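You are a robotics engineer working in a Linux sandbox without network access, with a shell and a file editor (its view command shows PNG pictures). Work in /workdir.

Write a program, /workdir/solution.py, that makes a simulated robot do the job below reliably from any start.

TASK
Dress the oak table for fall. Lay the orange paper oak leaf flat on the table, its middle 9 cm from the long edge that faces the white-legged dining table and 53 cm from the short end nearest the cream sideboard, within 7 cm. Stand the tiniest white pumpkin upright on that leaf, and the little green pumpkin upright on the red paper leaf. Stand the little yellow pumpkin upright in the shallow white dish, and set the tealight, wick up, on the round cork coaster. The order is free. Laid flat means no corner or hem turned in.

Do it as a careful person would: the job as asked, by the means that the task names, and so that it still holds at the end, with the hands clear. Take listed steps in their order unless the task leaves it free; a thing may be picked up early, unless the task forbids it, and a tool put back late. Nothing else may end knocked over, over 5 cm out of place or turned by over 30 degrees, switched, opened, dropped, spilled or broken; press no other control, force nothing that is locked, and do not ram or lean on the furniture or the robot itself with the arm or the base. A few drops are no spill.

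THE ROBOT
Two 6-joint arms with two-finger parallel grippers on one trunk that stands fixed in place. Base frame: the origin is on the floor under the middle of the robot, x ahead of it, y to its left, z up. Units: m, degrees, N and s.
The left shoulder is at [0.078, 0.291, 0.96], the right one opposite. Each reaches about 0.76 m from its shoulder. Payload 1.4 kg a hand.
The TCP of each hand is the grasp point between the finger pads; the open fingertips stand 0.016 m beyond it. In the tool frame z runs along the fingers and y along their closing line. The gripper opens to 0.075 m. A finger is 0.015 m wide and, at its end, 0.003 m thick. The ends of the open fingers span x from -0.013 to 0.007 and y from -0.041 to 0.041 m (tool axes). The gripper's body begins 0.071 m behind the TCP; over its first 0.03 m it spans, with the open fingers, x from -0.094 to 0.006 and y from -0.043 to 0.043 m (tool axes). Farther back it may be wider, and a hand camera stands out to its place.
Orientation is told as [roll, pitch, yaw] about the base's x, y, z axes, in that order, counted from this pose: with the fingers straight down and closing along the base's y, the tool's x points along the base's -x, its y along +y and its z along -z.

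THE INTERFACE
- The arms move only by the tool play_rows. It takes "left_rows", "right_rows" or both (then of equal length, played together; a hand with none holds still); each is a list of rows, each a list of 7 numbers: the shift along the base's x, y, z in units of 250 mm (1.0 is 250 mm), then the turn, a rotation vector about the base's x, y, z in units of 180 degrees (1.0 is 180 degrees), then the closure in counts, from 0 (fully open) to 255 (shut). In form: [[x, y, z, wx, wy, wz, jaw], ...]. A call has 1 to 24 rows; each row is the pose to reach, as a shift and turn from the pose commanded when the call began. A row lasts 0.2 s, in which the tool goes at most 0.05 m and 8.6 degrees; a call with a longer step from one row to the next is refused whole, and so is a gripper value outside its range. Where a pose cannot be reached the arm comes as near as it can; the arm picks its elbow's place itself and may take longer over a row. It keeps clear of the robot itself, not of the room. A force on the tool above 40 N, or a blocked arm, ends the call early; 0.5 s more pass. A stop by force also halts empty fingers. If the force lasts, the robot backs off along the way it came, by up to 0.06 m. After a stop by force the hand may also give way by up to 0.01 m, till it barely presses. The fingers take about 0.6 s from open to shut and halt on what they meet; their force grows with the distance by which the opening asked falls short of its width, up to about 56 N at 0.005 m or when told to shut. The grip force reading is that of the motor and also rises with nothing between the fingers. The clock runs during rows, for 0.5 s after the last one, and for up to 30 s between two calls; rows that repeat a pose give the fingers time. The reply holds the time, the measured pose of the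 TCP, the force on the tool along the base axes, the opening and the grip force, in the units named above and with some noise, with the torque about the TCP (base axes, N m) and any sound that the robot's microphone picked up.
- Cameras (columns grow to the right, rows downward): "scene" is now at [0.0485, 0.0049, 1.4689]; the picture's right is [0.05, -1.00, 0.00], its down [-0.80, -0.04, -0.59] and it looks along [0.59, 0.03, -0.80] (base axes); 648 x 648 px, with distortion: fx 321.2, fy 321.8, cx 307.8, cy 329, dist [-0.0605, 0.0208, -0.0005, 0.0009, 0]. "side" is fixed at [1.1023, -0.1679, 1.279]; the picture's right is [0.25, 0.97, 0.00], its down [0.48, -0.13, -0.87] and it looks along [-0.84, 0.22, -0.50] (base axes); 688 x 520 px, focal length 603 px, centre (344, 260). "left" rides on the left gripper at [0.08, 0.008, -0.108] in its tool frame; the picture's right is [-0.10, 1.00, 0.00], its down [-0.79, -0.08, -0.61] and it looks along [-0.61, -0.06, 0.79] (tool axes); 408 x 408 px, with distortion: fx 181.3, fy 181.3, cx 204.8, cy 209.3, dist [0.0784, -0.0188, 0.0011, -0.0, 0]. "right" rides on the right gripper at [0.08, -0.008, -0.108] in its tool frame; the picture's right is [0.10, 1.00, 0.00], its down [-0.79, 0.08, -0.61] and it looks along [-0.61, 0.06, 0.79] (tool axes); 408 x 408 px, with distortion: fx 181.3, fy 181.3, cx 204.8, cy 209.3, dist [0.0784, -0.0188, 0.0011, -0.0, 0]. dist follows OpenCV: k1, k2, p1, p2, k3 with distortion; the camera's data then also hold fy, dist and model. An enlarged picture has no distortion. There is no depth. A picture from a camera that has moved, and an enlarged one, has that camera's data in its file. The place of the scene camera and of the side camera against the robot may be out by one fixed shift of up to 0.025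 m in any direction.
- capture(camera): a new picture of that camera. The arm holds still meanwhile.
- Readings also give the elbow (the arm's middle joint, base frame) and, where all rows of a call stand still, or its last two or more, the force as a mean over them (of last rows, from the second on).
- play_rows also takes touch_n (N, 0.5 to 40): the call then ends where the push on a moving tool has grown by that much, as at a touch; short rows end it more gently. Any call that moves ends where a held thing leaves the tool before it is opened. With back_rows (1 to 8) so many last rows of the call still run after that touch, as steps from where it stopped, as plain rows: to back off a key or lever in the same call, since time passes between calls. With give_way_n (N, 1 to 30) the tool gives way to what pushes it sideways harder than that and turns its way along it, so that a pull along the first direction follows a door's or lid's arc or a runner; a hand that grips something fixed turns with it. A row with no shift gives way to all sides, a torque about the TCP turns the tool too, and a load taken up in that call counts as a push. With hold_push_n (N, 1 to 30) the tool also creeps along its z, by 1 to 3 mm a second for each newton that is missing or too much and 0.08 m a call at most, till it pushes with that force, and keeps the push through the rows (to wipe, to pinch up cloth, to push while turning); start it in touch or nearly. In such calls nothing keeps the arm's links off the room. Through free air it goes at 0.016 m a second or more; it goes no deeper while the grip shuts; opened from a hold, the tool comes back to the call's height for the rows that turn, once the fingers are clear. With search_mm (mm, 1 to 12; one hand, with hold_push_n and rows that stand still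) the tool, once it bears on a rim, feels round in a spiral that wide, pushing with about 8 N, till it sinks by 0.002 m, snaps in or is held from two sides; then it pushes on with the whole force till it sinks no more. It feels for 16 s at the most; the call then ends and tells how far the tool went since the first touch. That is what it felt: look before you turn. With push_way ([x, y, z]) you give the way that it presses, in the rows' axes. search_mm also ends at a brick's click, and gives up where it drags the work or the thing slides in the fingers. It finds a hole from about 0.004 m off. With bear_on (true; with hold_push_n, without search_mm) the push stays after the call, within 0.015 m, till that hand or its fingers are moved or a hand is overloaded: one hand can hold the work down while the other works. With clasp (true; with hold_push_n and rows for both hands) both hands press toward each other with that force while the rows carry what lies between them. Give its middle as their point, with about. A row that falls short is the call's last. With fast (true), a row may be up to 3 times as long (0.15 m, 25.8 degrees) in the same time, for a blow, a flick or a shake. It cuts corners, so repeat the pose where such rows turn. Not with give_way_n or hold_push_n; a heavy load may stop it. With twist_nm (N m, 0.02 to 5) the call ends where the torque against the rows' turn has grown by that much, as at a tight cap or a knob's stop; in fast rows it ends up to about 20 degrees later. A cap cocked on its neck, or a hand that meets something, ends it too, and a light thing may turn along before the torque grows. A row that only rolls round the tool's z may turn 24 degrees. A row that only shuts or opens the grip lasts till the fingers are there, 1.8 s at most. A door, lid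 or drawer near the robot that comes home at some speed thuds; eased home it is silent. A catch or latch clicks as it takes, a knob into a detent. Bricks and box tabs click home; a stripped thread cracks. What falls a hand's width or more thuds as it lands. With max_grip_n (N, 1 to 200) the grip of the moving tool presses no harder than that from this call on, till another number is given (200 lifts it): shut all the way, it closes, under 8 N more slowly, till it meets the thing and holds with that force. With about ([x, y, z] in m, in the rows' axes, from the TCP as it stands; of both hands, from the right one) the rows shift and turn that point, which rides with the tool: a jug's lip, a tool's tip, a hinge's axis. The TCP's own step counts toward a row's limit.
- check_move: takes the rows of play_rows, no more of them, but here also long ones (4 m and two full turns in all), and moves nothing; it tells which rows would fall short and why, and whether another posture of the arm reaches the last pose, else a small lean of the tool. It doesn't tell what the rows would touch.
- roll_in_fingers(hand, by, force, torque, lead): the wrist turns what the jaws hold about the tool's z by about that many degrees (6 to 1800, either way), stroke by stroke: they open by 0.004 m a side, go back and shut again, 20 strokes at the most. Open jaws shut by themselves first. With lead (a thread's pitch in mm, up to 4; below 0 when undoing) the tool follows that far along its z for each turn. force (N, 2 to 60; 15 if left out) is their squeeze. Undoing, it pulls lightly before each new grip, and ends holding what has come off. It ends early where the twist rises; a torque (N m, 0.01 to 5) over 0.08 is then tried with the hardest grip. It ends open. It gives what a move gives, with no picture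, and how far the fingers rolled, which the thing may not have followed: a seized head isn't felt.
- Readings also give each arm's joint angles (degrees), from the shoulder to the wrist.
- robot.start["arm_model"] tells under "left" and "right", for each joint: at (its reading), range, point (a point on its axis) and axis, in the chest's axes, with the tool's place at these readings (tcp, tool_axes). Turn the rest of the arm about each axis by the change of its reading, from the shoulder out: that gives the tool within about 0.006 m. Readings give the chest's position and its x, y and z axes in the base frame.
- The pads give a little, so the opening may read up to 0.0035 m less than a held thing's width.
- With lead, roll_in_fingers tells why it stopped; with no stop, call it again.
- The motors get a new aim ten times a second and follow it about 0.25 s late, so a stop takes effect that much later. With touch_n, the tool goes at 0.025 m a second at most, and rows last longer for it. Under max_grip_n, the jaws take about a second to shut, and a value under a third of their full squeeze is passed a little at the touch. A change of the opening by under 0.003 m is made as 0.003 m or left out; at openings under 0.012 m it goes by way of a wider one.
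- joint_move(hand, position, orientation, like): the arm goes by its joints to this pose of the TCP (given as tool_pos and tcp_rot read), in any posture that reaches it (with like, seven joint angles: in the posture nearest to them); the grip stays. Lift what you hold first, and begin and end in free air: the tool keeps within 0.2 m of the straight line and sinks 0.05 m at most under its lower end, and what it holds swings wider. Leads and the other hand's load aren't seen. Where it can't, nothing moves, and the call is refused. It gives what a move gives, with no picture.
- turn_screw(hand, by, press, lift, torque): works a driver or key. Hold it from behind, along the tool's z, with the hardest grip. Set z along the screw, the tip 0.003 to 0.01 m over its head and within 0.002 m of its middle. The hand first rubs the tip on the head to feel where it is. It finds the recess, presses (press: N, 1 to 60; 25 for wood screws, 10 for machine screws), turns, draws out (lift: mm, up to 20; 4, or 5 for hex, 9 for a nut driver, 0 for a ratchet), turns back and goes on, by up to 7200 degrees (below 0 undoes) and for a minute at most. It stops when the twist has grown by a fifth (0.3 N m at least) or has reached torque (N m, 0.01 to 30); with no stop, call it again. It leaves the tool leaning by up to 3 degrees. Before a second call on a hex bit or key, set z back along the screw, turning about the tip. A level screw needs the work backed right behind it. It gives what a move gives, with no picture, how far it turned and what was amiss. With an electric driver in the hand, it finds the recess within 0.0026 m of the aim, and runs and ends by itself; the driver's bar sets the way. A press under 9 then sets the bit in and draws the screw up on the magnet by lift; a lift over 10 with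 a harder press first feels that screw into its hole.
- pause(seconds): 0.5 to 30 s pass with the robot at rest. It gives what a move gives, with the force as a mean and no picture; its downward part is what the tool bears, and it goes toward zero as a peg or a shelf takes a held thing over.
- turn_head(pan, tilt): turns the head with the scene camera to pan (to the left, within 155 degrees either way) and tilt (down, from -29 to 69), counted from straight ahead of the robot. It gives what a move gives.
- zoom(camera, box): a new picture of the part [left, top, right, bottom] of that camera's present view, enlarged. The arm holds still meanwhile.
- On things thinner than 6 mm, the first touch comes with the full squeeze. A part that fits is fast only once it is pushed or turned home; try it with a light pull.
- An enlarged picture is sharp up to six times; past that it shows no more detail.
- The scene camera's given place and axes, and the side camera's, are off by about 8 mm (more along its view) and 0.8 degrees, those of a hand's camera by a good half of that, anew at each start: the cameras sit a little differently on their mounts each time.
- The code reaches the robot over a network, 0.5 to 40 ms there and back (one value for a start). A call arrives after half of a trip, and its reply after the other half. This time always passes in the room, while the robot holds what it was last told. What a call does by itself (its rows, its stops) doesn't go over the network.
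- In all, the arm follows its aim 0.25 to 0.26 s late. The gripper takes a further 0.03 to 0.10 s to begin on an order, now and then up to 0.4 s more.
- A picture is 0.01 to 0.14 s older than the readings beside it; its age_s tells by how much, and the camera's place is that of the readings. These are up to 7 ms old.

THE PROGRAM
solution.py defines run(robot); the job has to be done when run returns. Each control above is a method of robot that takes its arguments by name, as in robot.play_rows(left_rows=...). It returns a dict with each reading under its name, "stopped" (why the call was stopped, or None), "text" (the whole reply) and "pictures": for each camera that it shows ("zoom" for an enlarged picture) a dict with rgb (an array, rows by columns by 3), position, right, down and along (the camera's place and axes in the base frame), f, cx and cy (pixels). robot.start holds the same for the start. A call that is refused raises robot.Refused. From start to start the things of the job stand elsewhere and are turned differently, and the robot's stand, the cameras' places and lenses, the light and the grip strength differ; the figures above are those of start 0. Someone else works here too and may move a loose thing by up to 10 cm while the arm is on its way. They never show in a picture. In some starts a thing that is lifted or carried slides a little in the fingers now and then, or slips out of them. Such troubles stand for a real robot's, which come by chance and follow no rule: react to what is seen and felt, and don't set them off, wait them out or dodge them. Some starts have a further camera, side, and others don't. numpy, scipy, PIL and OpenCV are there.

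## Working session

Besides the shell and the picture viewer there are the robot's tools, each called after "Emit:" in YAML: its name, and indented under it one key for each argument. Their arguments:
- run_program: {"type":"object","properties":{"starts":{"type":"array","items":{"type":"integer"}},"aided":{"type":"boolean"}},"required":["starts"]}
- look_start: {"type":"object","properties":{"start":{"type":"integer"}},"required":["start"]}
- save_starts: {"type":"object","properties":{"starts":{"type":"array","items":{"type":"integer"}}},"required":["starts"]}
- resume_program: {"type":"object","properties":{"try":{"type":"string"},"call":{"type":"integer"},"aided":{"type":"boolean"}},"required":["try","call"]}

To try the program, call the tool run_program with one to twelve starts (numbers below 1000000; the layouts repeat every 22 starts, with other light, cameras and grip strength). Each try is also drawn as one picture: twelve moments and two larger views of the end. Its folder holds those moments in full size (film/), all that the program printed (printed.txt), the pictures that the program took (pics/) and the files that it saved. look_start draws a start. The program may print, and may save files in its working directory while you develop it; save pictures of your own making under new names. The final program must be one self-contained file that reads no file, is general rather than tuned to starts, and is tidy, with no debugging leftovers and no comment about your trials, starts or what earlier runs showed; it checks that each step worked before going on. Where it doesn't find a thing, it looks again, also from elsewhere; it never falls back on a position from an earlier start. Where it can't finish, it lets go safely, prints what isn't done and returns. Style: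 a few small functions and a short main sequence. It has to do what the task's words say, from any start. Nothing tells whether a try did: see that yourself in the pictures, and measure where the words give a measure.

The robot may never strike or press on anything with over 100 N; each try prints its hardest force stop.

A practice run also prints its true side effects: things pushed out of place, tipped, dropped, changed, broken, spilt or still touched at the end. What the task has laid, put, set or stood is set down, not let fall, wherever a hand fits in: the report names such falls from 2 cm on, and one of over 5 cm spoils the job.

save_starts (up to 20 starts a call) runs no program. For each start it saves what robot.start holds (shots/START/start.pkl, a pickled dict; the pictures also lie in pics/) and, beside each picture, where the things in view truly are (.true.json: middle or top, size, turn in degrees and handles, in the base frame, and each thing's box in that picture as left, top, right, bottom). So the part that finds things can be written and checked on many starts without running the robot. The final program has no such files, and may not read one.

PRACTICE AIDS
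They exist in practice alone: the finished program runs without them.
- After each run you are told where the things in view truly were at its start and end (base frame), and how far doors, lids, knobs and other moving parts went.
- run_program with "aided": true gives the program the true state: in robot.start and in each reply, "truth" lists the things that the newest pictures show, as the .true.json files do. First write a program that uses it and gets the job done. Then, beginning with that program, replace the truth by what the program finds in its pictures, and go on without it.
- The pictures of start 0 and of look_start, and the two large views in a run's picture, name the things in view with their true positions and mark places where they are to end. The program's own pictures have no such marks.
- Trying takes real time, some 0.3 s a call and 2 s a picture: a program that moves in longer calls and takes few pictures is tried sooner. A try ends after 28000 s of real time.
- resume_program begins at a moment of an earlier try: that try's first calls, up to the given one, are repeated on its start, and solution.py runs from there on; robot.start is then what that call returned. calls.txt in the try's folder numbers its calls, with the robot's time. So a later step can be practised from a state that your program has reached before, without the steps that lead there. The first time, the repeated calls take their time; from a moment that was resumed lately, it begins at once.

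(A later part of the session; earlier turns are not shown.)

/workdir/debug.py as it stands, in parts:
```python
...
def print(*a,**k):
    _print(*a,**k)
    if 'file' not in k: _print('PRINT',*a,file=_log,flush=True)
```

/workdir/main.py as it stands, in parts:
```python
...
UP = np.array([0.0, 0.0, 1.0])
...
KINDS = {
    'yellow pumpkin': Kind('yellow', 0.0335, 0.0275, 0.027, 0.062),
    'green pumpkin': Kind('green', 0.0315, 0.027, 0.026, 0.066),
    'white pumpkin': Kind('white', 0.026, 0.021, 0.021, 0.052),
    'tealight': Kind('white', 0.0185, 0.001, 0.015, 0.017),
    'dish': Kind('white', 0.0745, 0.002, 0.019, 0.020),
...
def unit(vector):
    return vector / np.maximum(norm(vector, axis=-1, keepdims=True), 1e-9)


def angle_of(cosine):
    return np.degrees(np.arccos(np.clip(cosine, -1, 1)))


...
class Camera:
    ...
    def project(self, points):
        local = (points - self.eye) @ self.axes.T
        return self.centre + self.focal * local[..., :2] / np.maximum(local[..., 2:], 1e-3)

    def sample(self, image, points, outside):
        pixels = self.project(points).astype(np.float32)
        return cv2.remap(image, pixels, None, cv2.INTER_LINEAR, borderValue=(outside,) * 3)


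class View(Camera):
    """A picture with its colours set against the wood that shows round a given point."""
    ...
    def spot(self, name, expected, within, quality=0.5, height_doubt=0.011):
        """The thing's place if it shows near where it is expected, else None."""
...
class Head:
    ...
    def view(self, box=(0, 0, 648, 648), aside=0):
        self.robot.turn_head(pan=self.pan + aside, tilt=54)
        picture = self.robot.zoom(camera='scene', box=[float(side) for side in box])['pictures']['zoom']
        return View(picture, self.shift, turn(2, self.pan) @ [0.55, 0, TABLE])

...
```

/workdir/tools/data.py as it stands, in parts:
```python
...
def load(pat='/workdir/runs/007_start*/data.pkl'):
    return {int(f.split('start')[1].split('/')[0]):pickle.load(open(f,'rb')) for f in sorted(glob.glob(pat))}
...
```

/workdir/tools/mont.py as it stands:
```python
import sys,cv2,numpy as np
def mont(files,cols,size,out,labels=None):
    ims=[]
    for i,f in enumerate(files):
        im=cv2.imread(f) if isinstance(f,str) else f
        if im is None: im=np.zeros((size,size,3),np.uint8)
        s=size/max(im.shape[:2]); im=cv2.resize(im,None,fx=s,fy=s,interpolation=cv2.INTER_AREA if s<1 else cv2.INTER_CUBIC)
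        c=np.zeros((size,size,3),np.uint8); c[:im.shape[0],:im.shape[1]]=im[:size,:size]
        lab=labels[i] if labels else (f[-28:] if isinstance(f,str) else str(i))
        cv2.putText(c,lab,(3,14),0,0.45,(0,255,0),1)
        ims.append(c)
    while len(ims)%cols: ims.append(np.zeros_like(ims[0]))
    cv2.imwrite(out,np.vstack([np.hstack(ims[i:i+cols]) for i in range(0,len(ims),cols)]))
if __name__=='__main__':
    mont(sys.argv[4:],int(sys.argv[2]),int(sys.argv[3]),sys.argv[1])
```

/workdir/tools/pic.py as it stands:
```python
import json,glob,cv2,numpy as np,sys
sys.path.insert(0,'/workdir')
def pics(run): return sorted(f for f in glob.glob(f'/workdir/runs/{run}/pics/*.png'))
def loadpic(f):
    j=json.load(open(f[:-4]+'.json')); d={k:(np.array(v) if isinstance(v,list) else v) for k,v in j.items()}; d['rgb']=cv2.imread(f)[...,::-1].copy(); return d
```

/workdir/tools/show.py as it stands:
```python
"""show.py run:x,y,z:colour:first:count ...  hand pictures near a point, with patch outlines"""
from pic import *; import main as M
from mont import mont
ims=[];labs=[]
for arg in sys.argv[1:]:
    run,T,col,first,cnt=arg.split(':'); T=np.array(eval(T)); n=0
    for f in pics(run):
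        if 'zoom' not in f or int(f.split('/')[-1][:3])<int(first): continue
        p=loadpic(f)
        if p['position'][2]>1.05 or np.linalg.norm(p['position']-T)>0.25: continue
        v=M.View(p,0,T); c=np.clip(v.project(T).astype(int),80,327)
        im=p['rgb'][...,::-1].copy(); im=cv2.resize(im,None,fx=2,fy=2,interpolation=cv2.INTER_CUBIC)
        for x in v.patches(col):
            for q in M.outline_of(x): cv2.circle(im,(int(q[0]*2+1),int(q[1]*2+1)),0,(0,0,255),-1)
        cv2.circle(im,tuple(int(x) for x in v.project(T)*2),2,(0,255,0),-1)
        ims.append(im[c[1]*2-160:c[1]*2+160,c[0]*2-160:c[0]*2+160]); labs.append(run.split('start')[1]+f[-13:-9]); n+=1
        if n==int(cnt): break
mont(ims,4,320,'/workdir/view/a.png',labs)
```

View /workdir/view/a.png

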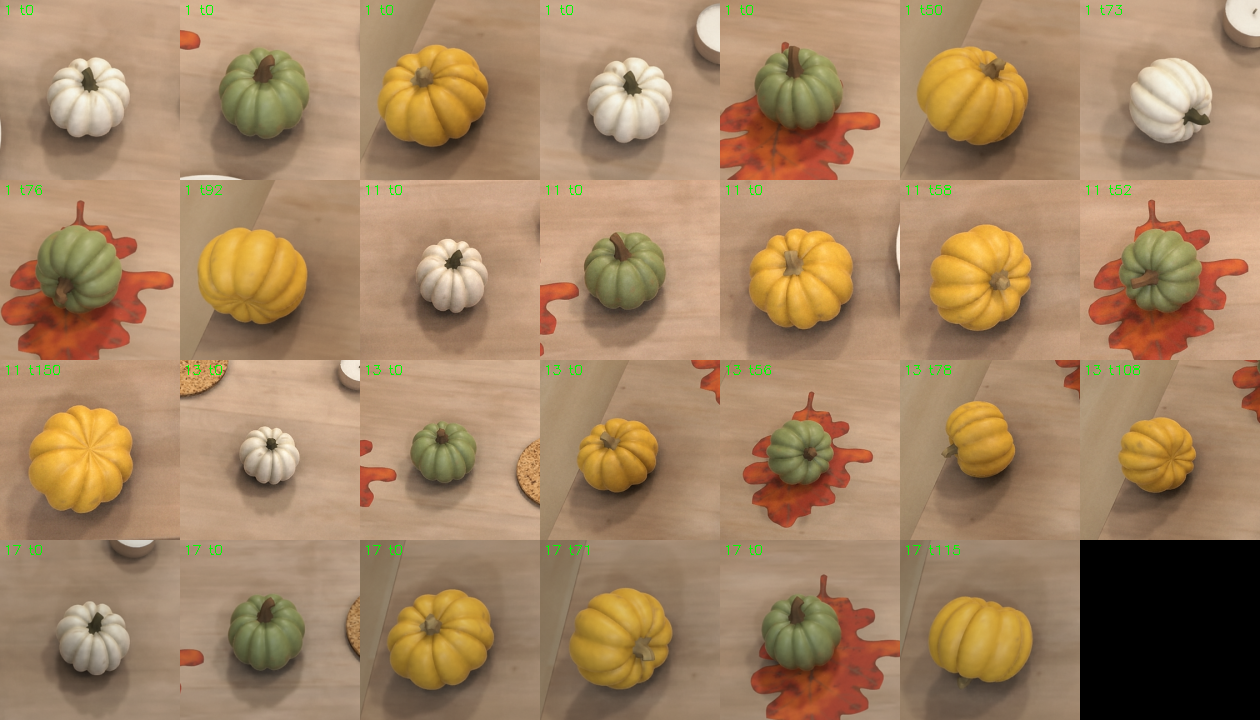

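```bash
cd /workdir/tools; cat > t18.py <<'E'
from pic import *; import main as M, pickle
from main import *
np.set_printoptions(precision=2,suppress=True)
def stem_of(view,name,place):
    kind=KINDS[name]; scale=view.focal*kind.radius/norm(place-view.eye)
    def normals(pixels):
        rays=view.rays(pixels)
        aside=(view.eye+rays*(rays@(place-view.eye))[:,None]-place)/(0.93*kind.radius)
        return aside-rays*np.sqrt(np.maximum(1-(aside**2).sum(1,keepdims=True),0))
    grey=view.tone[...,2]
    ribs=cv2.GaussianBlur(grey,(0,0),scale/40)-cv2.GaussianBlur(grey,(0,0),scale/12)
    pixels=np.argwhere(norm(np.dstack(np.indices(grey.shape)[::-1])-view.project(place),axis=2)<0.72*scale)[:,::-1]
    down,right=(part[pixels[:,1],pixels[:,0]] for part in np.gradient(ribs))
    planes=unit(np.cross(normals(pixels),normals(pixels+unit(np.c_[-down,right]))))
    strength=np.hypot(down,right); strength=np.minimum(strength,np.percentile(strength,80))**2; weight=strength
    for _ in range(6):
        axis=np.linalg.eigh(planes.T@(planes*weight[:,None]))[1][:,0]
        weight=strength/(1+(planes@axis/0.2)**2)
    toward=unit(view.eye-place); axis=axis*np.sign(axis@toward)
    skin=np.median(view.tone[pixels[:,1],pixels[:,0]],0)
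    out=[]
    for sign in (1,-1):
        pts=place+sign*axis*np.linspace(0.7*kind.depth,kind.height-kind.level,6)[:,None,None]+np.mgrid[-.004:.0041:.002,-.004:.0041:.002,-.004:.0041:.002].reshape(3,-1).T
        t=view.sample(view.tone,pts,0).reshape(-1,3)
        odd=np.minimum(norm((t-skin)*[1,1,.3],axis=1),norm(t*[1,1,.3],axis=1))
        out.append((np.percentile(norm((t-skin)*[1,1,.3],axis=1),70),np.percentile(odd,70),np.percentile(t[:,2],20)-skin[2]))
    return axis,axis@toward,np.array(out).T.ravel()
seen=set()
for s in (1,11,13,17):
    for d in pickle.load(open(f'/workdir/runs/015_start{s}/data.pkl','rb')):
        key=(s,d['name'],d['true'][1],tuple(d['true'][0]))
        if key in seen: continue
        seen.add(key); v=View(d['pic'],d['shift'],d['place']); p=v.spot(d['name'],d['place'],.03,.4,.002)
        if p is None: print(s,d['name'],d['true'][1],'NONE'); continue
        a,c,o=stem_of(v,d['name'],p); tr=d['true'][1]; exp=d['axis'] if tr>5 else UP
        sg=np.sign(a@exp); print(s,d['name'][:3],'true',tr,'est',angle_of(sg*a[2]).round(),'err',angle_of(abs(a@exp)).round(),'sign',int(sg),'face',c.round(2),o)
E
python3 t18.py; python3 show.py 015_start13:.493,-.047,.801:white:55:1 015_start13:.493,-.047,.801:white:175:1 015_start11:.452,-.087,.801:white:50:1 015_start17:.416,-.094,.801:white:50:1
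```

```text
1 whi true 0 est 13.0 err 13.0 sign 1 face 0.95 [ 0.4   0.04  0.3   0.04 -1.13 -0.02]
1 gre true 0 est 17.0 err 17.0 sign 1 face 0.93 [ 0.34  0.09  0.33  0.09 -0.68  0.04]
1 yel true 0 est 15.0 err 15.0 sign 1 face 0.93 [ 0.53  0.15  0.29  0.15 -0.39 -0.2 ]
1 whi true 0 est 11.0 err 11.0 sign 1 face 0.96 [ 0.4   0.06  0.3   0.06 -1.15  0.  ]
1 gre true 0 est 19.0 err 19.0 sign 1 face 0.91 [ 0.34  0.06  0.33  0.06 -0.7  -0.03]
1 yel true 50 est 34.0 err 25.0 sign 1 face 0.85 [ 0.45  0.12  0.31  0.12 -0.42 -0.24]
1 whi true 73 est 55.0 err 10.0 sign 1 face 0.81 [ 0.42  0.04  0.3   0.04 -1.21 -0.11]
1 gre true 76 est 66.0 err 17.0 sign 1 face 0.86 [ 0.35  0.09  0.34  0.09 -0.71  0.05]
1 yel true 92 est 110.0 err 19.0 sign -1 face 0.78 [ 0.12  0.24  0.12  0.24 -0.36  0.14]
11 whi true 0 est 13.0 err 13.0 sign 1 face 0.95 [ 0.43  0.06  0.36  0.06 -1.24 -0.08]
11 gre true 0 est 17.0 err 17.0 sign 1 face 0.92 [ 0.33  0.09  0.31  0.09 -0.7   0.04]
11 yel true 0 est 13.0 err 13.0 sign 1 face 0.96 [ 0.49  0.14  0.23  0.14 -0.3  -0.04]
11 yel true 58 est 46.0 err 24.0 sign 1 face 0.95 [ 0.48  0.15  0.26  0.15 -0.37  0.06]
11 gre true 52 est 47.0 err 9.0 sign 1 face 0.96 [ 0.34  0.09  0.3   0.09 -0.45  0.02]
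11 yel true 150 est 152.0 err 53.0 sign -1 face 0.98 [ 0.09  0.13  0.09  0.13 -0.07 -0.04]
13 whi true 0 est 15.0 err 15.0 sign 1 face 0.94 [ 0.42  0.05  0.36  0.05 -1.29 -0.14]
13 gre true 0 est 16.0 err 16.0 sign 1 face 0.91 [ 0.33  0.08  0.33  0.08 -0.73  0.03]
13 yel true 0 est 16.0 err 16.0 sign 1 face 0.93 [ 0.53  0.11  0.27  0.11 -0.24 -0.19]
13 gre true 56 est 50.0 err 8.0 sign 1 face 0.97 [ 0.36  0.07  0.35  0.07 -0.78 -0.03]
13 yel true 78 est 53.0 err 30.0 sign 1 face 0.58 [ 0.55  0.33  0.16  0.17 -0.32 -0.08]
13 yel true 108 est 122.0 err 17.0 sign -1 face 0.91 [ 0.14  0.15  0.14  0.15 -0.26 -0.01]
17 whi true 0 est 10.0 err 10.0 sign 1 face 0.95 [ 0.43  0.05  0.38  0.05 -1.27 -0.09]
17 gre true 0 est 16.0 err 16.0 sign 1 face 0.93 [ 0.34  0.08  0.34  0.08 -0.71 -0.13]
17 yel true 0 est 12.0 err 12.0 sign 1 face 0.96 [ 0.53  0.13  0.24  0.13 -0.39  0.03]
17 yel true 71 est 53.0 err 26.0 sign 1 face 0.9 [ 0.52  0.13  0.21  0.13 -0.27  0.07]
17 gre true 0 est 17.0 err 17.0 sign 1 face 0.93 [ 0.34  0.05  0.31  0.05 -0.64 -0.09]
17 yel true 115 est 126.0 err 16.0 sign -1 face 0.37 [ 0.65  0.48  0.11  0.17 -0.21 -0.59]
```

View /workdir/view/a.png

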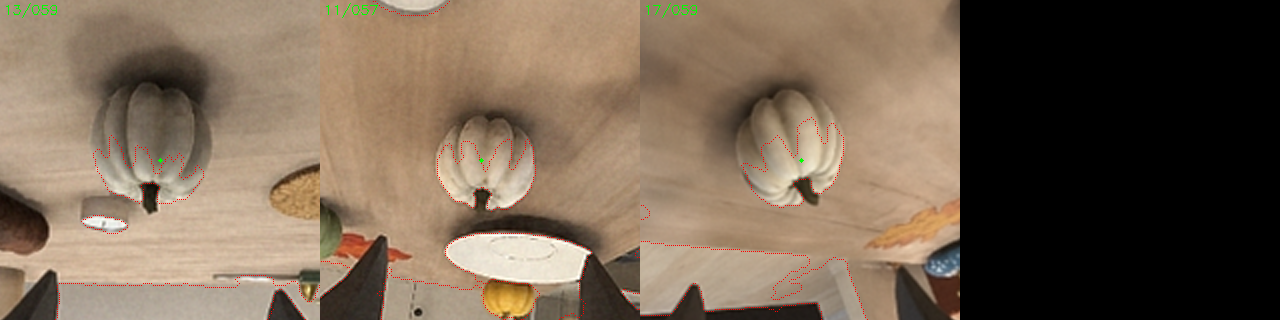

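```bash
cd /workdir && ls && wc -l main.py debug.py && cat build.sh
```

```text
__pycache__
build.sh
debug.py
exp_tip.py
main.py
old1.py
pics
runs
shots
solution.py
start0
tools
view
  981 main.py
   55 debug.py
 1036 total
#!/bin/sh
cd /workdir; if [ "$1" = clean ]; then cp main.py solution.py; else cat main.py debug.py > solution.py; fi; python3 -m py_compile solution.py
```

```bash
cd /workdir && sed -n 1,520p main.py
```

```text
"""Dresses the oak table for fall.

The head camera surveys the table, the next job within reach is planned round the other things,
and a hand camera guides the last centimetres. The next survey shows whether the job has held;
if it has not, it is planned anew. Lengths are in metres, angles in degrees.
"""
from collections import Counter, namedtuple

import cv2
import numpy as np
from numpy.linalg import norm
from scipy import ndimage
from scipy.optimize import least_squares
from scipy.spatial import cKDTree
from scipy.spatial.transform import Rotation

# ------------------------------------------------------------------ the job

TABLE = 0.78
LEAF_FROM_EDGE, LEAF_FROM_END = 0.09, 0.53
UP = np.array([0.0, 0.0, 1.0])

# A thing's outline is a spheroid (radius, half its depth) whose middle is `level` over its foot.
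Kind = namedtuple('Kind', 'colour radius depth level height')
KINDS = {
    'yellow pumpkin': Kind('yellow', 0.0335, 0.0275, 0.027, 0.062),
    'green pumpkin': Kind('green', 0.0315, 0.027, 0.026, 0.066),
    'white pumpkin': Kind('white', 0.026, 0.021, 0.021, 0.052),
    'tealight': Kind('white', 0.0185, 0.001, 0.015, 0.017),
    'dish': Kind('white', 0.0745, 0.002, 0.019, 0.020),
    'coaster': Kind('cork', 0.05, 0.003, 0.004, 0.006),
    'oak leaf': Kind('orange', 0.065, 0, 0, 0),
    'red leaf': Kind('red', 0.065, 0, 0, 0),
}
SOLIDS = ('tealight', 'white pumpkin', 'green pumpkin', 'yellow pumpkin')

# Where a thing belongs, how high that seat is, how far off its middle the thing may be aimed
# and within what distance it counts as in place. Far jobs come first, while the way is free.
Job = namedtuple('Job', 'base seat slack within')
JOBS = {
    'tealight': Job('coaster', 0.006, 0.028, 0.034),
    'green pumpkin': Job('red leaf', 0.0, 0.021, 0.030),
    'oak leaf': Job('leaf spot', 0.0, 0.036, 0.045),
    'white pumpkin': Job('oak leaf', 0.0, 0.021, 0.030),
    'yellow pumpkin': Job('dish', 0.006, 0.007, 0.025),
}


class Trouble(Exception):
    """A step has not gone as planned."""


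def flat(vector):
    return vector * (1 - UP)


def unit(vector):
    return vector / np.maximum(norm(vector, axis=-1, keepdims=True), 1e-9)


def angle_of(cosine):
    return np.degrees(np.arccos(np.clip(cosine, -1, 1)))


def heading(vector):
    return np.degrees(np.arctan2(vector[..., 1], vector[..., 0]))


# ------------------------------------------------------------------ the arms
# Joints: azimuth, shoulder, elbow, wrist pitch, wrist sway, roll.

SHOULDERS = {'left': np.array([0.06, 0.3, 0.96]), 'right': np.array([0.06, -0.3, 0.96])}
OFFSET, UPPER_ARM, FOREARM, WRIST_LINK, STRAIGHT = 0.02, 0.264, 0.2522, 0.074, 13.76
SPAN = 0.513
WRIST = np.array([-0.044, 0, -0.1663])
FINGERS_DOWN = np.diag([-1.0, 1.0, -1.0])
JOINT_LOW = np.array([-140, -84, 0, -84, -84, -114])
JOINT_HIGH = np.array([140, 114, 135, 84, 84, 114])
FOLDED = np.array([0.0, -10, 95, 70, 0, 0])
OPEN, GRIP_FORCE = 0.075, 10
FRICTION = np.array([0.2, 0.7, 0.45, 0.42, 0.25, 0.25])


def turn(axis, degrees):
    cos, sin = np.cos(np.radians(degrees)), np.sin(np.radians(degrees))
    matrix, i, j = np.zeros(np.shape(cos) + (3, 3)), (axis + 1) % 3, (axis + 2) % 3
    matrix[..., axis, axis], matrix[..., i, i], matrix[..., j, j] = 1, cos, cos
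    matrix[..., j, i], matrix[..., i, j] = sin, -sin
    return matrix


def attitude(yaw, tilt, roll=0.0):
    """Tool axes with the fingers tilted from straight down toward the heading `yaw`."""
    return turn(2, yaw) @ turn(1, -tilt) @ FINGERS_DOWN @ turn(2, roll)


def joints_for(side, tcp, axes):
    """The joints that come nearest to a pose, and by how much the arm could stretch further."""
    wrist = tcp + axes @ WRIST - SHOULDERS[side]
    azimuth = heading(wrist)
    local = turn(2, -azimuth) @ axes
    pitch = np.arctan2(-local[..., 2, 2], local[..., 0, 2])
    out = norm(wrist[..., :2], axis=-1) - OFFSET - WRIST_LINK * np.cos(pitch)
    up = wrist[..., 2] + WRIST_LINK * np.sin(pitch)
    span = np.clip(np.hypot(out, up), 0.1, SPAN)
    bend = np.arccos((span ** 2 - UPPER_ARM ** 2 - FOREARM ** 2) / (2 * UPPER_ARM * FOREARM))
    shoulder = np.arctan2(out, up) - np.arcsin(FOREARM * np.sin(bend) / span)
    elbow = bend + np.radians(STRAIGHT)
    rest = [shoulder, elbow, pitch + np.pi / 2 - shoulder - elbow,
            np.arcsin(np.clip(local[..., 1, 2], -1, 1)),
            np.arctan2(local[..., 1, 0], local[..., 1, 1])]
    return np.stack([azimuth, *np.degrees(rest)], -1), SPAN - np.hypot(out, up)


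def links(side, joints):
    """The places of the elbow, the pitch joint and the wrist."""
    azimuth, shoulder, elbow, pitch = np.moveaxis(joints, -1, 0)[:4]
    plane = turn(2, azimuth)
    places = [SHOULDERS[side] + OFFSET * plane[..., 0]]
    for length, lean in ((UPPER_ARM, shoulder), (FOREARM, shoulder + elbow - STRAIGHT),
                         (WRIST_LINK, shoulder + elbow + pitch)):
        places.append(places[-1] + length * (plane @ turn(1, lean))[..., 2])
    return places[1:]


def pose_of(side, joints):
    axes = (turn(2, joints[..., 0]) @ turn(1, joints[..., 1:4].sum(-1) - 90)
            @ turn(2, joints[..., 4]) @ turn(1, 90) @ turn(2, joints[..., 5]))
    return links(side, joints)[-1] - axes @ WRIST, axes


def within_reach(side, pose):
    return pose_of(side, joints_for(side, *pose)[0])


def swing_from(start, end):
    """The rotation vectors that take tool axes into other ones."""
    return Rotation.from_matrix(end @ np.swapaxes(start, -1, -2)).as_rotvec()


def between(start, end, count=12):
    """Poses along the straight way from one pose to another."""
    share = np.linspace(0, 1, count)[:, None]
    return (start[0] + share * (end[0] - start[0]),
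            Rotation.from_rotvec(share * swing_from(start[1], end[1])).as_matrix() @ start[1])


def rows_needed(start, end, stride, degrees):
    return np.maximum(norm(end[0] - start[0], axis=-1) / stride,
                      np.degrees(norm(swing_from(start[1], end[1]), axis=-1)) / degrees)


class Arm:
    """One arm. Its aim leads each joint by that joint's friction, which it learns as it moves."""

    def __init__(self, robot, side):
        self.robot, self.side, self.reply = robot, side, robot.start
        self.aim, self.wanted, self.opening = self.pose(), self.joints(), OPEN
        self.friction, self.mount = FRICTION.copy(), np.zeros(3)

    def pose(self):
        angles = self.reply[self.side + '_tcp_rot']
        axes = Rotation.from_euler('xyz', angles, degrees=True).as_matrix() @ FINGERS_DOWN
        return np.array(self.reply[self.side + '_tool_pos']), axes

    def joints(self):
        return joints_for(self.side, *self.pose())[0]

    def width(self):
        return self.reply[self.side + '_width']

    def play(self, postures, **options):
        """Commands joint postures row by row, with rows put in where a step would be too long."""
        aims = [self.aim]
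        for pose in zip(*pose_of(self.side, postures)):
            count = 2 + int(rows_needed(aims[-1], pose, 0.048, 8.3))
            aims += [*zip(*between(aims[-1], pose, count))][1:]
        jaw = round(255 * (1 - self.opening / OPEN))
        for first in range(1, len(aims), 24):
            batch = aims[first:first + 24]
            options[self.side + '_rows'] = [
                np.r_[(tcp - self.aim[0]) / 0.25, swing_from(self.aim[1], axes) / np.pi].tolist() + [jaw]
                for tcp, axes in batch]
            self.reply, self.aim = self.robot.play_rows(**options), batch[-1]
            if self.reply['stopped']:
                self.aim, self.wanted = self.pose(), self.joints()
                raise Trouble(f'the {self.side} arm {self.reply["stopped"]}')

    def follow(self, waypoints, stride=0.03, free=True):
        """Goes through joint postures, by at most `stride` a row; not `free` means near a touch."""
        corners = [self.joints() if free else self.wanted, *waypoints]
        corners = np.clip(corners, JOINT_LOW - 3, JOINT_HIGH + 3)
        fine = np.concatenate([np.linspace(a, b, 10) for a, b in zip(corners, corners[1:])])
        rows = rows_needed(pose_of(self.side, fine[:-1]), pose_of(self.side, fine[1:]), stride, 5)
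        rows = np.r_[0, rows.cumsum()]
        marks = np.linspace(0, rows[-1], int(rows[-1]) + 2)
        path = np.transpose([np.interp(marks, rows, joint) for joint in fine.T])
        ways = np.clip(np.diff(path, axis=0) / 0.06, -1, 1)
        self.wanted = path[-1]
        self.play(path[1:] + self.friction * ways)
        if free:
            if norm(self.pose()[0] - pose_of(self.side, self.wanted)[0]) > 0.025:
                raise Trouble(f'the {self.side} arm has fallen short')
            short = np.clip(self.wanted - self.joints(), -0.5, 0.5) * np.trunc(ways[-1])
            self.friction = np.clip(self.friction + 0.3 * short, FRICTION / 2, 1.6 * FRICTION)

    def line(self, *poses, stride=0.03, free=True):
        start = self.pose() if free else pose_of(self.side, self.wanted)
        legs = [joints_for(self.side, *between(a, b))[0][1:] for a, b in zip((start, *poses), poses)]
        self.follow(np.concatenate(legs), stride, free)

    def feel_down(self, depth, step=0.003):
        """Sinks in small steps until the hand is held up; says whether it was."""
        tcp, axes = pose_of(self.side, self.wanted)
        lags = [self.pose()[0][2] - tcp[2]]
        for sunk in np.arange(step, depth + step, step):
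            self.line((tcp - sunk * UP, axes), free=False)
            lags.append(self.pose()[0][2] - (tcp[2] - sunk))
            if len(lags) > 2 and lags[-1] - lags[-3] > 1.4 * step and lags[-1] > step:
                return True
        return False

    def set_fingers(self, opening):
        """Eases the aim to where the arm is, then moves the fingers."""
        self.wanted = self.joints()
        self.play(self.wanted[None])
        self.opening = opening
        self.play(self.wanted[None], max_grip_n=GRIP_FORCE)

    def holds(self):
        return self.opening == 0 and self.width() > 0.02 and self.reply[self.side + '_grip_force'] > 2

    def unfold(self, tcp, axes):
        """Swings round folded, then comes down on a pose from above."""
        above = joints_for(self.side, tcp + 0.05 * UP, axes)[0]
        self.follow([np.r_[above[0], FOLDED[1:]], above, joints_for(self.side, tcp, axes)[0]])

    def park(self, aside=125):
        """Lets go, setting down what it still holds; rises, folds and swings out of the head's view."""
        if self.holds():
            self.feel_down(0.15)
        if self.opening == 0:
            self.set_fingers(OPEN)
        tcp, axes = self.pose()
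        high = flat(tcp) + max(TABLE + 0.17, tcp[2]) * UP
        rise = joints_for(self.side, *between((tcp, axes), (high, axes)))[0]
        aside *= np.sign(SHOULDERS[self.side][1])
        self.follow([*rise, np.r_[rise[-1, 0], FOLDED[1:]], np.r_[aside, FOLDED[1:]]])
        self.restate_aim()

    def restate_aim(self):
        """Commands the aim outright, so that the robot surely counts the next rows from it."""
        self.aim = pose_of(self.side, self.wanted)
        angles = Rotation.from_matrix(self.aim[1] @ FINGERS_DOWN).as_euler('xyz', degrees=True)
        self.reply = self.robot.joint_move(hand=self.side, position=self.aim[0].tolist(),
                                           orientation=angles.tolist())

    def picture(self, box=(0, 0, 408, 408)):
        return self.robot.zoom(camera=self.side, box=list(box))['pictures']['zoom']

    def check_camera(self):
        """Parks in stages, and measures how the camera sits on its mount by what stays dark."""
        pictures = []
        for aside in (75, 100, 125):
            self.park(aside)
            pictures.append(self.picture((104, 150, 304, 350)))
        grey = np.max([picture['rgb'].mean(2) for picture in pictures], 0)
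        self.mount = mount_error(Camera(pictures[-1]), grey, *self.pose(), self.width())

    def look(self):
        tcp, axes = self.pose()
        return View(self.picture(), axes @ self.mount, tcp)


# ------------------------------------------------------------------ seeing
# Colours are log(R/G), log(G/B) and log brightness, less those of the table's wood.
# Each has a rule for its pixels, its typical hue and how far a patch may be from that.

COLOURS = {
    'white': (lambda a, b, v: (a + 0.6 * b < -0.075) & (b < 0.04) & (a > -0.3) & (v > -0.6),
              (-0.12, -0.09), 0.09),
    'green': (lambda a, b, v: (a - 0.5 * b < -0.13) & (b > 0.05) & (v > -1.3), (-0.18, 0.23), 0.12),
    'yellow': (lambda a, b, v: (b > 0.25) & (a < 0.12 + 0.15 * b) & (a > -0.05), (0.09, 0.72), 0.22),
    'cork': (lambda a, b, v: (b + 0.5 * a > 0.16) & (a > -0.02) & (a < 0.28) & (v > -0.8),
             (0.08, 0.28), 0.08),
    'orange': (lambda a, b, v: (a + 0.5 * b > 0.18) & (a < 0.34) & (v > -0.6), (0.2, 0.29), 0.1),
    'red': (lambda a, b, v: (a > 0.3) & (v > -0.8), (0.54, 0.18), 0.18),
}
Sighting = namedtuple('Sighting', 'quality place')


def disc(size):
    return cv2.getStructuringElement(cv2.MORPH_ELLIPSE, (size, size))


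def pieces(mask):
    count, labels, stats, _ = cv2.connectedComponentsWithStats(cv2.morphologyEx(mask, cv2.MORPH_OPEN, disc(3)))
    return [labels == i for i in range(1, count) if stats[i, cv2.CC_STAT_AREA] > 25]


def local_mean(image, mask):
    weight = np.float32(mask)[..., None]
    return cv2.blur(image * weight, (15, 15)) / (cv2.blur(weight, (15, 15))[..., None] + 1e-6)


def outline_of(mask):
    contours = cv2.findContours(mask.astype(np.uint8), cv2.RETR_EXTERNAL, cv2.CHAIN_APPROX_NONE)[0]
    return max(contours, key=len)[:, 0]


class Camera:
    """The geometry of an undistorted picture whose stated place is out by `shift`."""

    def __init__(self, picture, shift=0):
        self.eye = np.array(picture['position']) + shift
        self.axes = np.array([picture['right'], picture['down'], picture['along']])
        self.focal, self.centre = picture['f'], np.array([picture['cx'], picture['cy']])

    def rays(self, pixels):
        slopes = (pixels - self.centre) / self.focal
        return unit(np.concatenate([slopes, np.ones_like(slopes[..., :1])], -1) @ self.axes)

    def on_plane(self, pixels, height=TABLE):
        rays = self.rays(pixels)
        return self.eye + rays * (height - self.eye[2]) / np.minimum(rays[..., 2:], -1e-3)

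    def project(self, points):
        local = (points - self.eye) @ self.axes.T
        return self.centre + self.focal * local[..., :2] / np.maximum(local[..., 2:], 1e-3)

    def sample(self, image, points, outside):
        pixels = self.project(points).astype(np.float32)
        return cv2.remap(image, pixels, None, cv2.INTER_LINEAR, borderValue=(outside,) * 3)


class View(Camera):
    """A picture with its colours set against the wood that shows round a given point."""

    def __init__(self, picture, shift, around):
        super().__init__(picture, shift)
        log = np.log(cv2.GaussianBlur(picture['rgb'].astype(np.float32), (0, 0), 0.8) + 4)
        a, b, v = log[..., 0] - log[..., 1], log[..., 1] - log[..., 2], log.mean(2)
        ground = self.on_plane(np.dstack(np.indices(a.shape)[::-1]))
        wood = ((norm(flat(ground - around), axis=2) < 0.3) & (v > 4.1)
                & (a > 0.08) & (a < 0.3) & (b > 0.06) & (b < 0.35))
        self.tone = np.dstack([a, b, v])
        self.tone -= np.median(self.tone[wood], 0) if wood.any() else np.float32([0.19, 0.19, 5])
        robot = (self.tone[..., 2] < -0.9) & (self.tone[..., 1] < 0)
        self.blind = np.pad(cv2.dilate(robot.astype(np.uint8), disc(7))[2:-2, 2:-2], 2,
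                            constant_values=1)

    def patches(self, colour):
        """Masks of a colour, each reaching to where the hue is halfway to that of its surroundings."""
        rule, typical, tolerance = COLOURS[colour]
        hue, mask = self.tone[..., :2], rule(*self.tone.transpose(2, 0, 1)).astype(np.uint8)
        mask = sum((patch for patch in pieces(mask) if norm(np.median(hue[patch], 0) - typical) < tolerance),
                   np.zeros_like(mask))
        wide = cv2.dilate(mask, disc(7))
        own, other = (norm(hue - local_mean(hue, part), axis=2) for part in (mask, 1 - wide))
        return pieces(mask | wide & (own < other))

    def find(self, name, expected=None, height_doubt=0.001):
        """All that looks like the thing, the best first."""
        kind, patches = KINDS[name], self.patches(KINDS[name].colour)
        if kind.height:
            found = [each for patch in patches for each in self.fit_round(patch, kind, expected, height_doubt)]
        else:
            found = self.fit_leaves(patches, kind)
        return sorted(found, key=lambda sighting: -sighting.quality)

    def edge_on(self, point):
        return unit(self.eye - point)[2] < 0.45

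    def fit_leaves(self, patches, kind):
        """A leaf is the hull of a large patch and the small ones near it, since it may be covered."""
        edges = [self.on_plane(outline_of(patch))[:, :2].astype(np.float32) for patch in patches]
        for edge in (edge for edge in edges if 0.0015 < cv2.contourArea(edge) < 0.016):
            near = [other for other in edges if norm(other - edge.mean(0), axis=1).max() < 0.13]
            hull = cv2.moments(cv2.convexHull(np.concatenate([edge, *near])))
            middle = np.array([hull['m10'] / hull['m00'], hull['m01'] / hull['m00'], TABLE])
            yield Sighting(1 - 2 * abs(np.sqrt(hull['m00'] / np.pi) / kind.radius - 1), middle)

    def fit_round(self, patch, kind, expected, height_doubt):
        """Fits the kind's outline to a patch; the quality is the share of it that is seen."""
        patch = ndimage.binary_fill_holes(cv2.morphologyEx(patch.astype(np.uint8), cv2.MORPH_CLOSE, disc(5)))
        edge = outline_of(patch)
        edge = edge[self.blind[edge[:, 1], edge[:, 0]] == 0]
        inside = cv2.distanceTransform(np.pad(patch, 1).astype(np.uint8), cv2.DIST_L2, 5)[1:-1, 1:-1].copy()
        height = TABLE + kind.level if expected is None else expected[2]
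        stretch = np.array([1, 1, kind.radius / kind.depth])
        rays, tolerance = unit(self.rays(edge) * stretch), 0.06 * kind.radius

        def misses(place, rays):
            return (norm(np.cross((place - self.eye) * stretch, rays), axis=1) - kind.radius) / tolerance

        for _ in range(3):
            _, thickness, _, pixel = cv2.minMaxLoc(inside)
            cv2.circle(inside, pixel, int(thickness * 1.3), 0, -1)
            place = self.on_plane(np.array(pixel), height)
            if expected is not None and self.edge_on(expected):
                place = self.eye + unit(place - self.eye) * norm(expected - self.eye)
            if not max(3.5, 0.2 * self.focal * kind.radius / norm(place - self.eye)) < thickness:
                continue
            for gate in (8, 3.3):
                near = rays[abs(misses(place, rays)) < gate]
                if len(near) >= 15:
                    place = least_squares(
                        lambda p: np.r_[misses(p, near), np.full(10, 0.3 * (p[2] - height) / height_doubt)],
                        place, loss='soft_l1', x_scale=0.01).x
            spokes = edge[abs(misses(place, rays)) < 1.6] - self.project(place)
            if abs(place[2] - height) < 0.012 + 2 * height_doubt:
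                yield Sighting(len(set(heading(spokes) // 15)) / 24, place)

    def fit_sliver(self, kind, expected):
        """Ranges a white top by its width alone, which still holds when it is seen edge-on."""
        mask = np.any([np.zeros_like(self.blind), *self.patches(kind.colour)], 0)
        across = unit(np.cross(expected - self.eye, UP))
        for group in pieces(cv2.dilate(mask.astype(np.uint8), disc(7))):
            rays = self.rays(np.argwhere(group & mask)[:, ::-1])
            width = np.ptp(rays @ across) + 0.5 / self.focal
            place = self.eye + unit(rays.mean(0)) * 2 * kind.radius / width
            yield Sighting(abs(place[2] - expected[2]) < 0.032, place)

    def spot(self, name, expected, within, quality=0.5, height_doubt=0.011):
        """The thing's place if it shows near where it is expected, else None."""
        if name == 'tealight' and self.edge_on(expected):
            found = self.fit_sliver(KINDS[name], expected)
        else:
            found = self.find(name, expected, height_doubt)
        return next((place for share, place in found
                     if share >= quality and norm(flat(place - expected)) < within), None)


def mount_error(camera, grey, tcp, axes, width):
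    """The camera's shift, in tool axes, that puts the fingertips where they show; none if in doubt."""
    tips = tcp + np.array([[0.004, side * (width / 2 + 0.0035), 0.016] for side in (-1, 1)]) @ axes.T
    grey = cv2.GaussianBlur(grey, (0, 0), 0.8)
    expected, seen, half = camera.project(tips), [], int(0.1 * camera.focal)
    for corner in np.maximum(expected.astype(int) - half, 0):
        crop = grey[corner[1]:corner[1] + 3 * half, corner[0]:corner[0] + 2 * half]
        dark, light = np.percentile(crop, 3), np.median(crop[:half // 2])
        mask = cv2.morphologyEx((crop < (dark + light) / 2).astype(np.uint8), cv2.MORPH_OPEN, disc(3))
        if light < 2 * dark or not mask.any():
            return np.zeros(3)
        edge = outline_of(mask)
        seen.append(corner + edge[edge[:, 1] <= edge[:, 1].min() + 1].mean(0))
    toward_tips, ray = tips.mean(0) - camera.eye, camera.rays(np.mean(seen, 0))
    scale = norm(expected[1] - expected[0]) / norm(seen[1] - seen[0])
    error = (toward_tips - ray * scale * (toward_tips @ camera.axes[2]) / (ray @ camera.axes[2])) @ axes
    return error * (norm(error) < 0.015)


def table_frame(view, places):
    """The table's near left corner and its axes: inward and to the right along the long edge."""
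    middle = np.r_[places.mean(0)[:2], TABLE]
    tone = view.tone * np.float32([3, 3, 1])
    no_wood = (view.tone[..., 2] < -0.9) | (norm(view.tone[..., :2], axis=2) > 0.15)
    tone[cv2.dilate(no_wood.astype(np.uint8), disc(7)) > 0] = np.nan

    def steps(outward, along, stretch):
        """Changes of tone across lines that lie ever further out, beyond all the things."""
        distances = ((places - middle) @ outward).max() + np.arange(0.015, 0.3, 0.002)
        tones = view.sample(tone, middle + distances[:, None, None] * outward + stretch[:, None] * along, np.nan)
        return distances[2:-2], np.clip(np.nan_to_num(tones[:-4] - tones[4:]), -0.09, 0.09).mean(1)

    edges = []
    for yaw in heading(middle) + np.arange(-70, 70):
        inward, right = (turn(2, yaw) * [1, -1, 1]).T[:2]
        distances, change = steps(-inward, right, np.arange(-0.3, 0.7, 0.01))
        edges.append((change[:, 2].max(), distances[change[:, 2].argmax()], inward, right))
    _, to_edge, inward, right = max(edges, key=lambda edge: edge[0])
    distances, change = steps(-right, inward, np.arange(0.02, 0.74, 0.005) - to_edge)
    strength = norm(change, axis=1)
    first = np.argmax(strength > 0.5 * strength.max())
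    to_end = distances[first + strength[first:first + 6].argmax()]
    return middle - to_edge * inward - to_end * right, np.array([inward, right])


def clutter_in(view, corner, axes, places):
    """Points that may be filled by things outside the job: all space that shows no bare wood.

    The carved bookend and the lid slope up from their left ends, which bounds the height there.
    """
    a, b, v = view.tone.transpose(2, 0, 1)
    mask = ((np.hypot(a, b) > 0.17) | (v < -0.75)).astype(np.uint8)
    for name, place in places.items():
        points = place + 1.25 * (shape_of(name) if name in SOLIDS else shape_of('dish') * [1, 1, 0] * KINDS[name].radius / 0.07)
        cv2.fillConvexPoly(mask, cv2.convexHull(view.project(points).astype(np.int32)), 0)
    mask = cv2.morphologyEx(cv2.morphologyEx(mask, cv2.MORPH_OPEN, disc(3)), cv2.MORPH_CLOSE, disc(9))
    cells = corner + np.dstack(np.mgrid[0.01:0.6:0.006, 0.02:1.1:0.006]) @ axes
    filled = view.sample(mask, cells, 0) > 0
    columns = np.arange(filled.shape[1])
    run = 0.006 * (columns - np.maximum.accumulate(np.where(filled, 0, columns), axis=1))
    points = []
    for height in np.arange(0.005, 0.21, 0.01):
        filled &= (view.sample(mask, cells + height * UP, 0) > 0) & (height < 0.04 + 0.7 * run)
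        points.append(cells[filled] + height * UP)
    return np.concatenate(points)


def shape_of(name):
    """Points that fill a thing, from its middle; of the dish only the rim."""
    kind = KINDS[name]
    points = np.mgrid[-0.076:0.077:0.004, -0.076:0.077:0.004, 0:0.07:0.004].reshape(3, -1).T
    points[:, 2] = kind.height - kind.level - points[:, 2]
    out, up = norm(points[:, :2], axis=1), points[:, 2]
    if 'pumpkin' in name:
        inside = (np.hypot(out / kind.radius, up / kind.depth) < 1.04) | (out < 0.007)
    else:
        inside = (out < kind.radius) & (out > kind.radius - 0.016)
    return points[inside & (up > -kind.level)]


class Scene(namedtuple('Scene', 'places stems corner axes clutter')):
    """Where the things of the job are and how they lean, where the table is and what else is on it."""

    def place(self, name):
        if name == 'leaf spot':
            return self.corner + [LEAF_FROM_EDGE, LEAF_FROM_END] @ self.axes
        return self.places[name]
```

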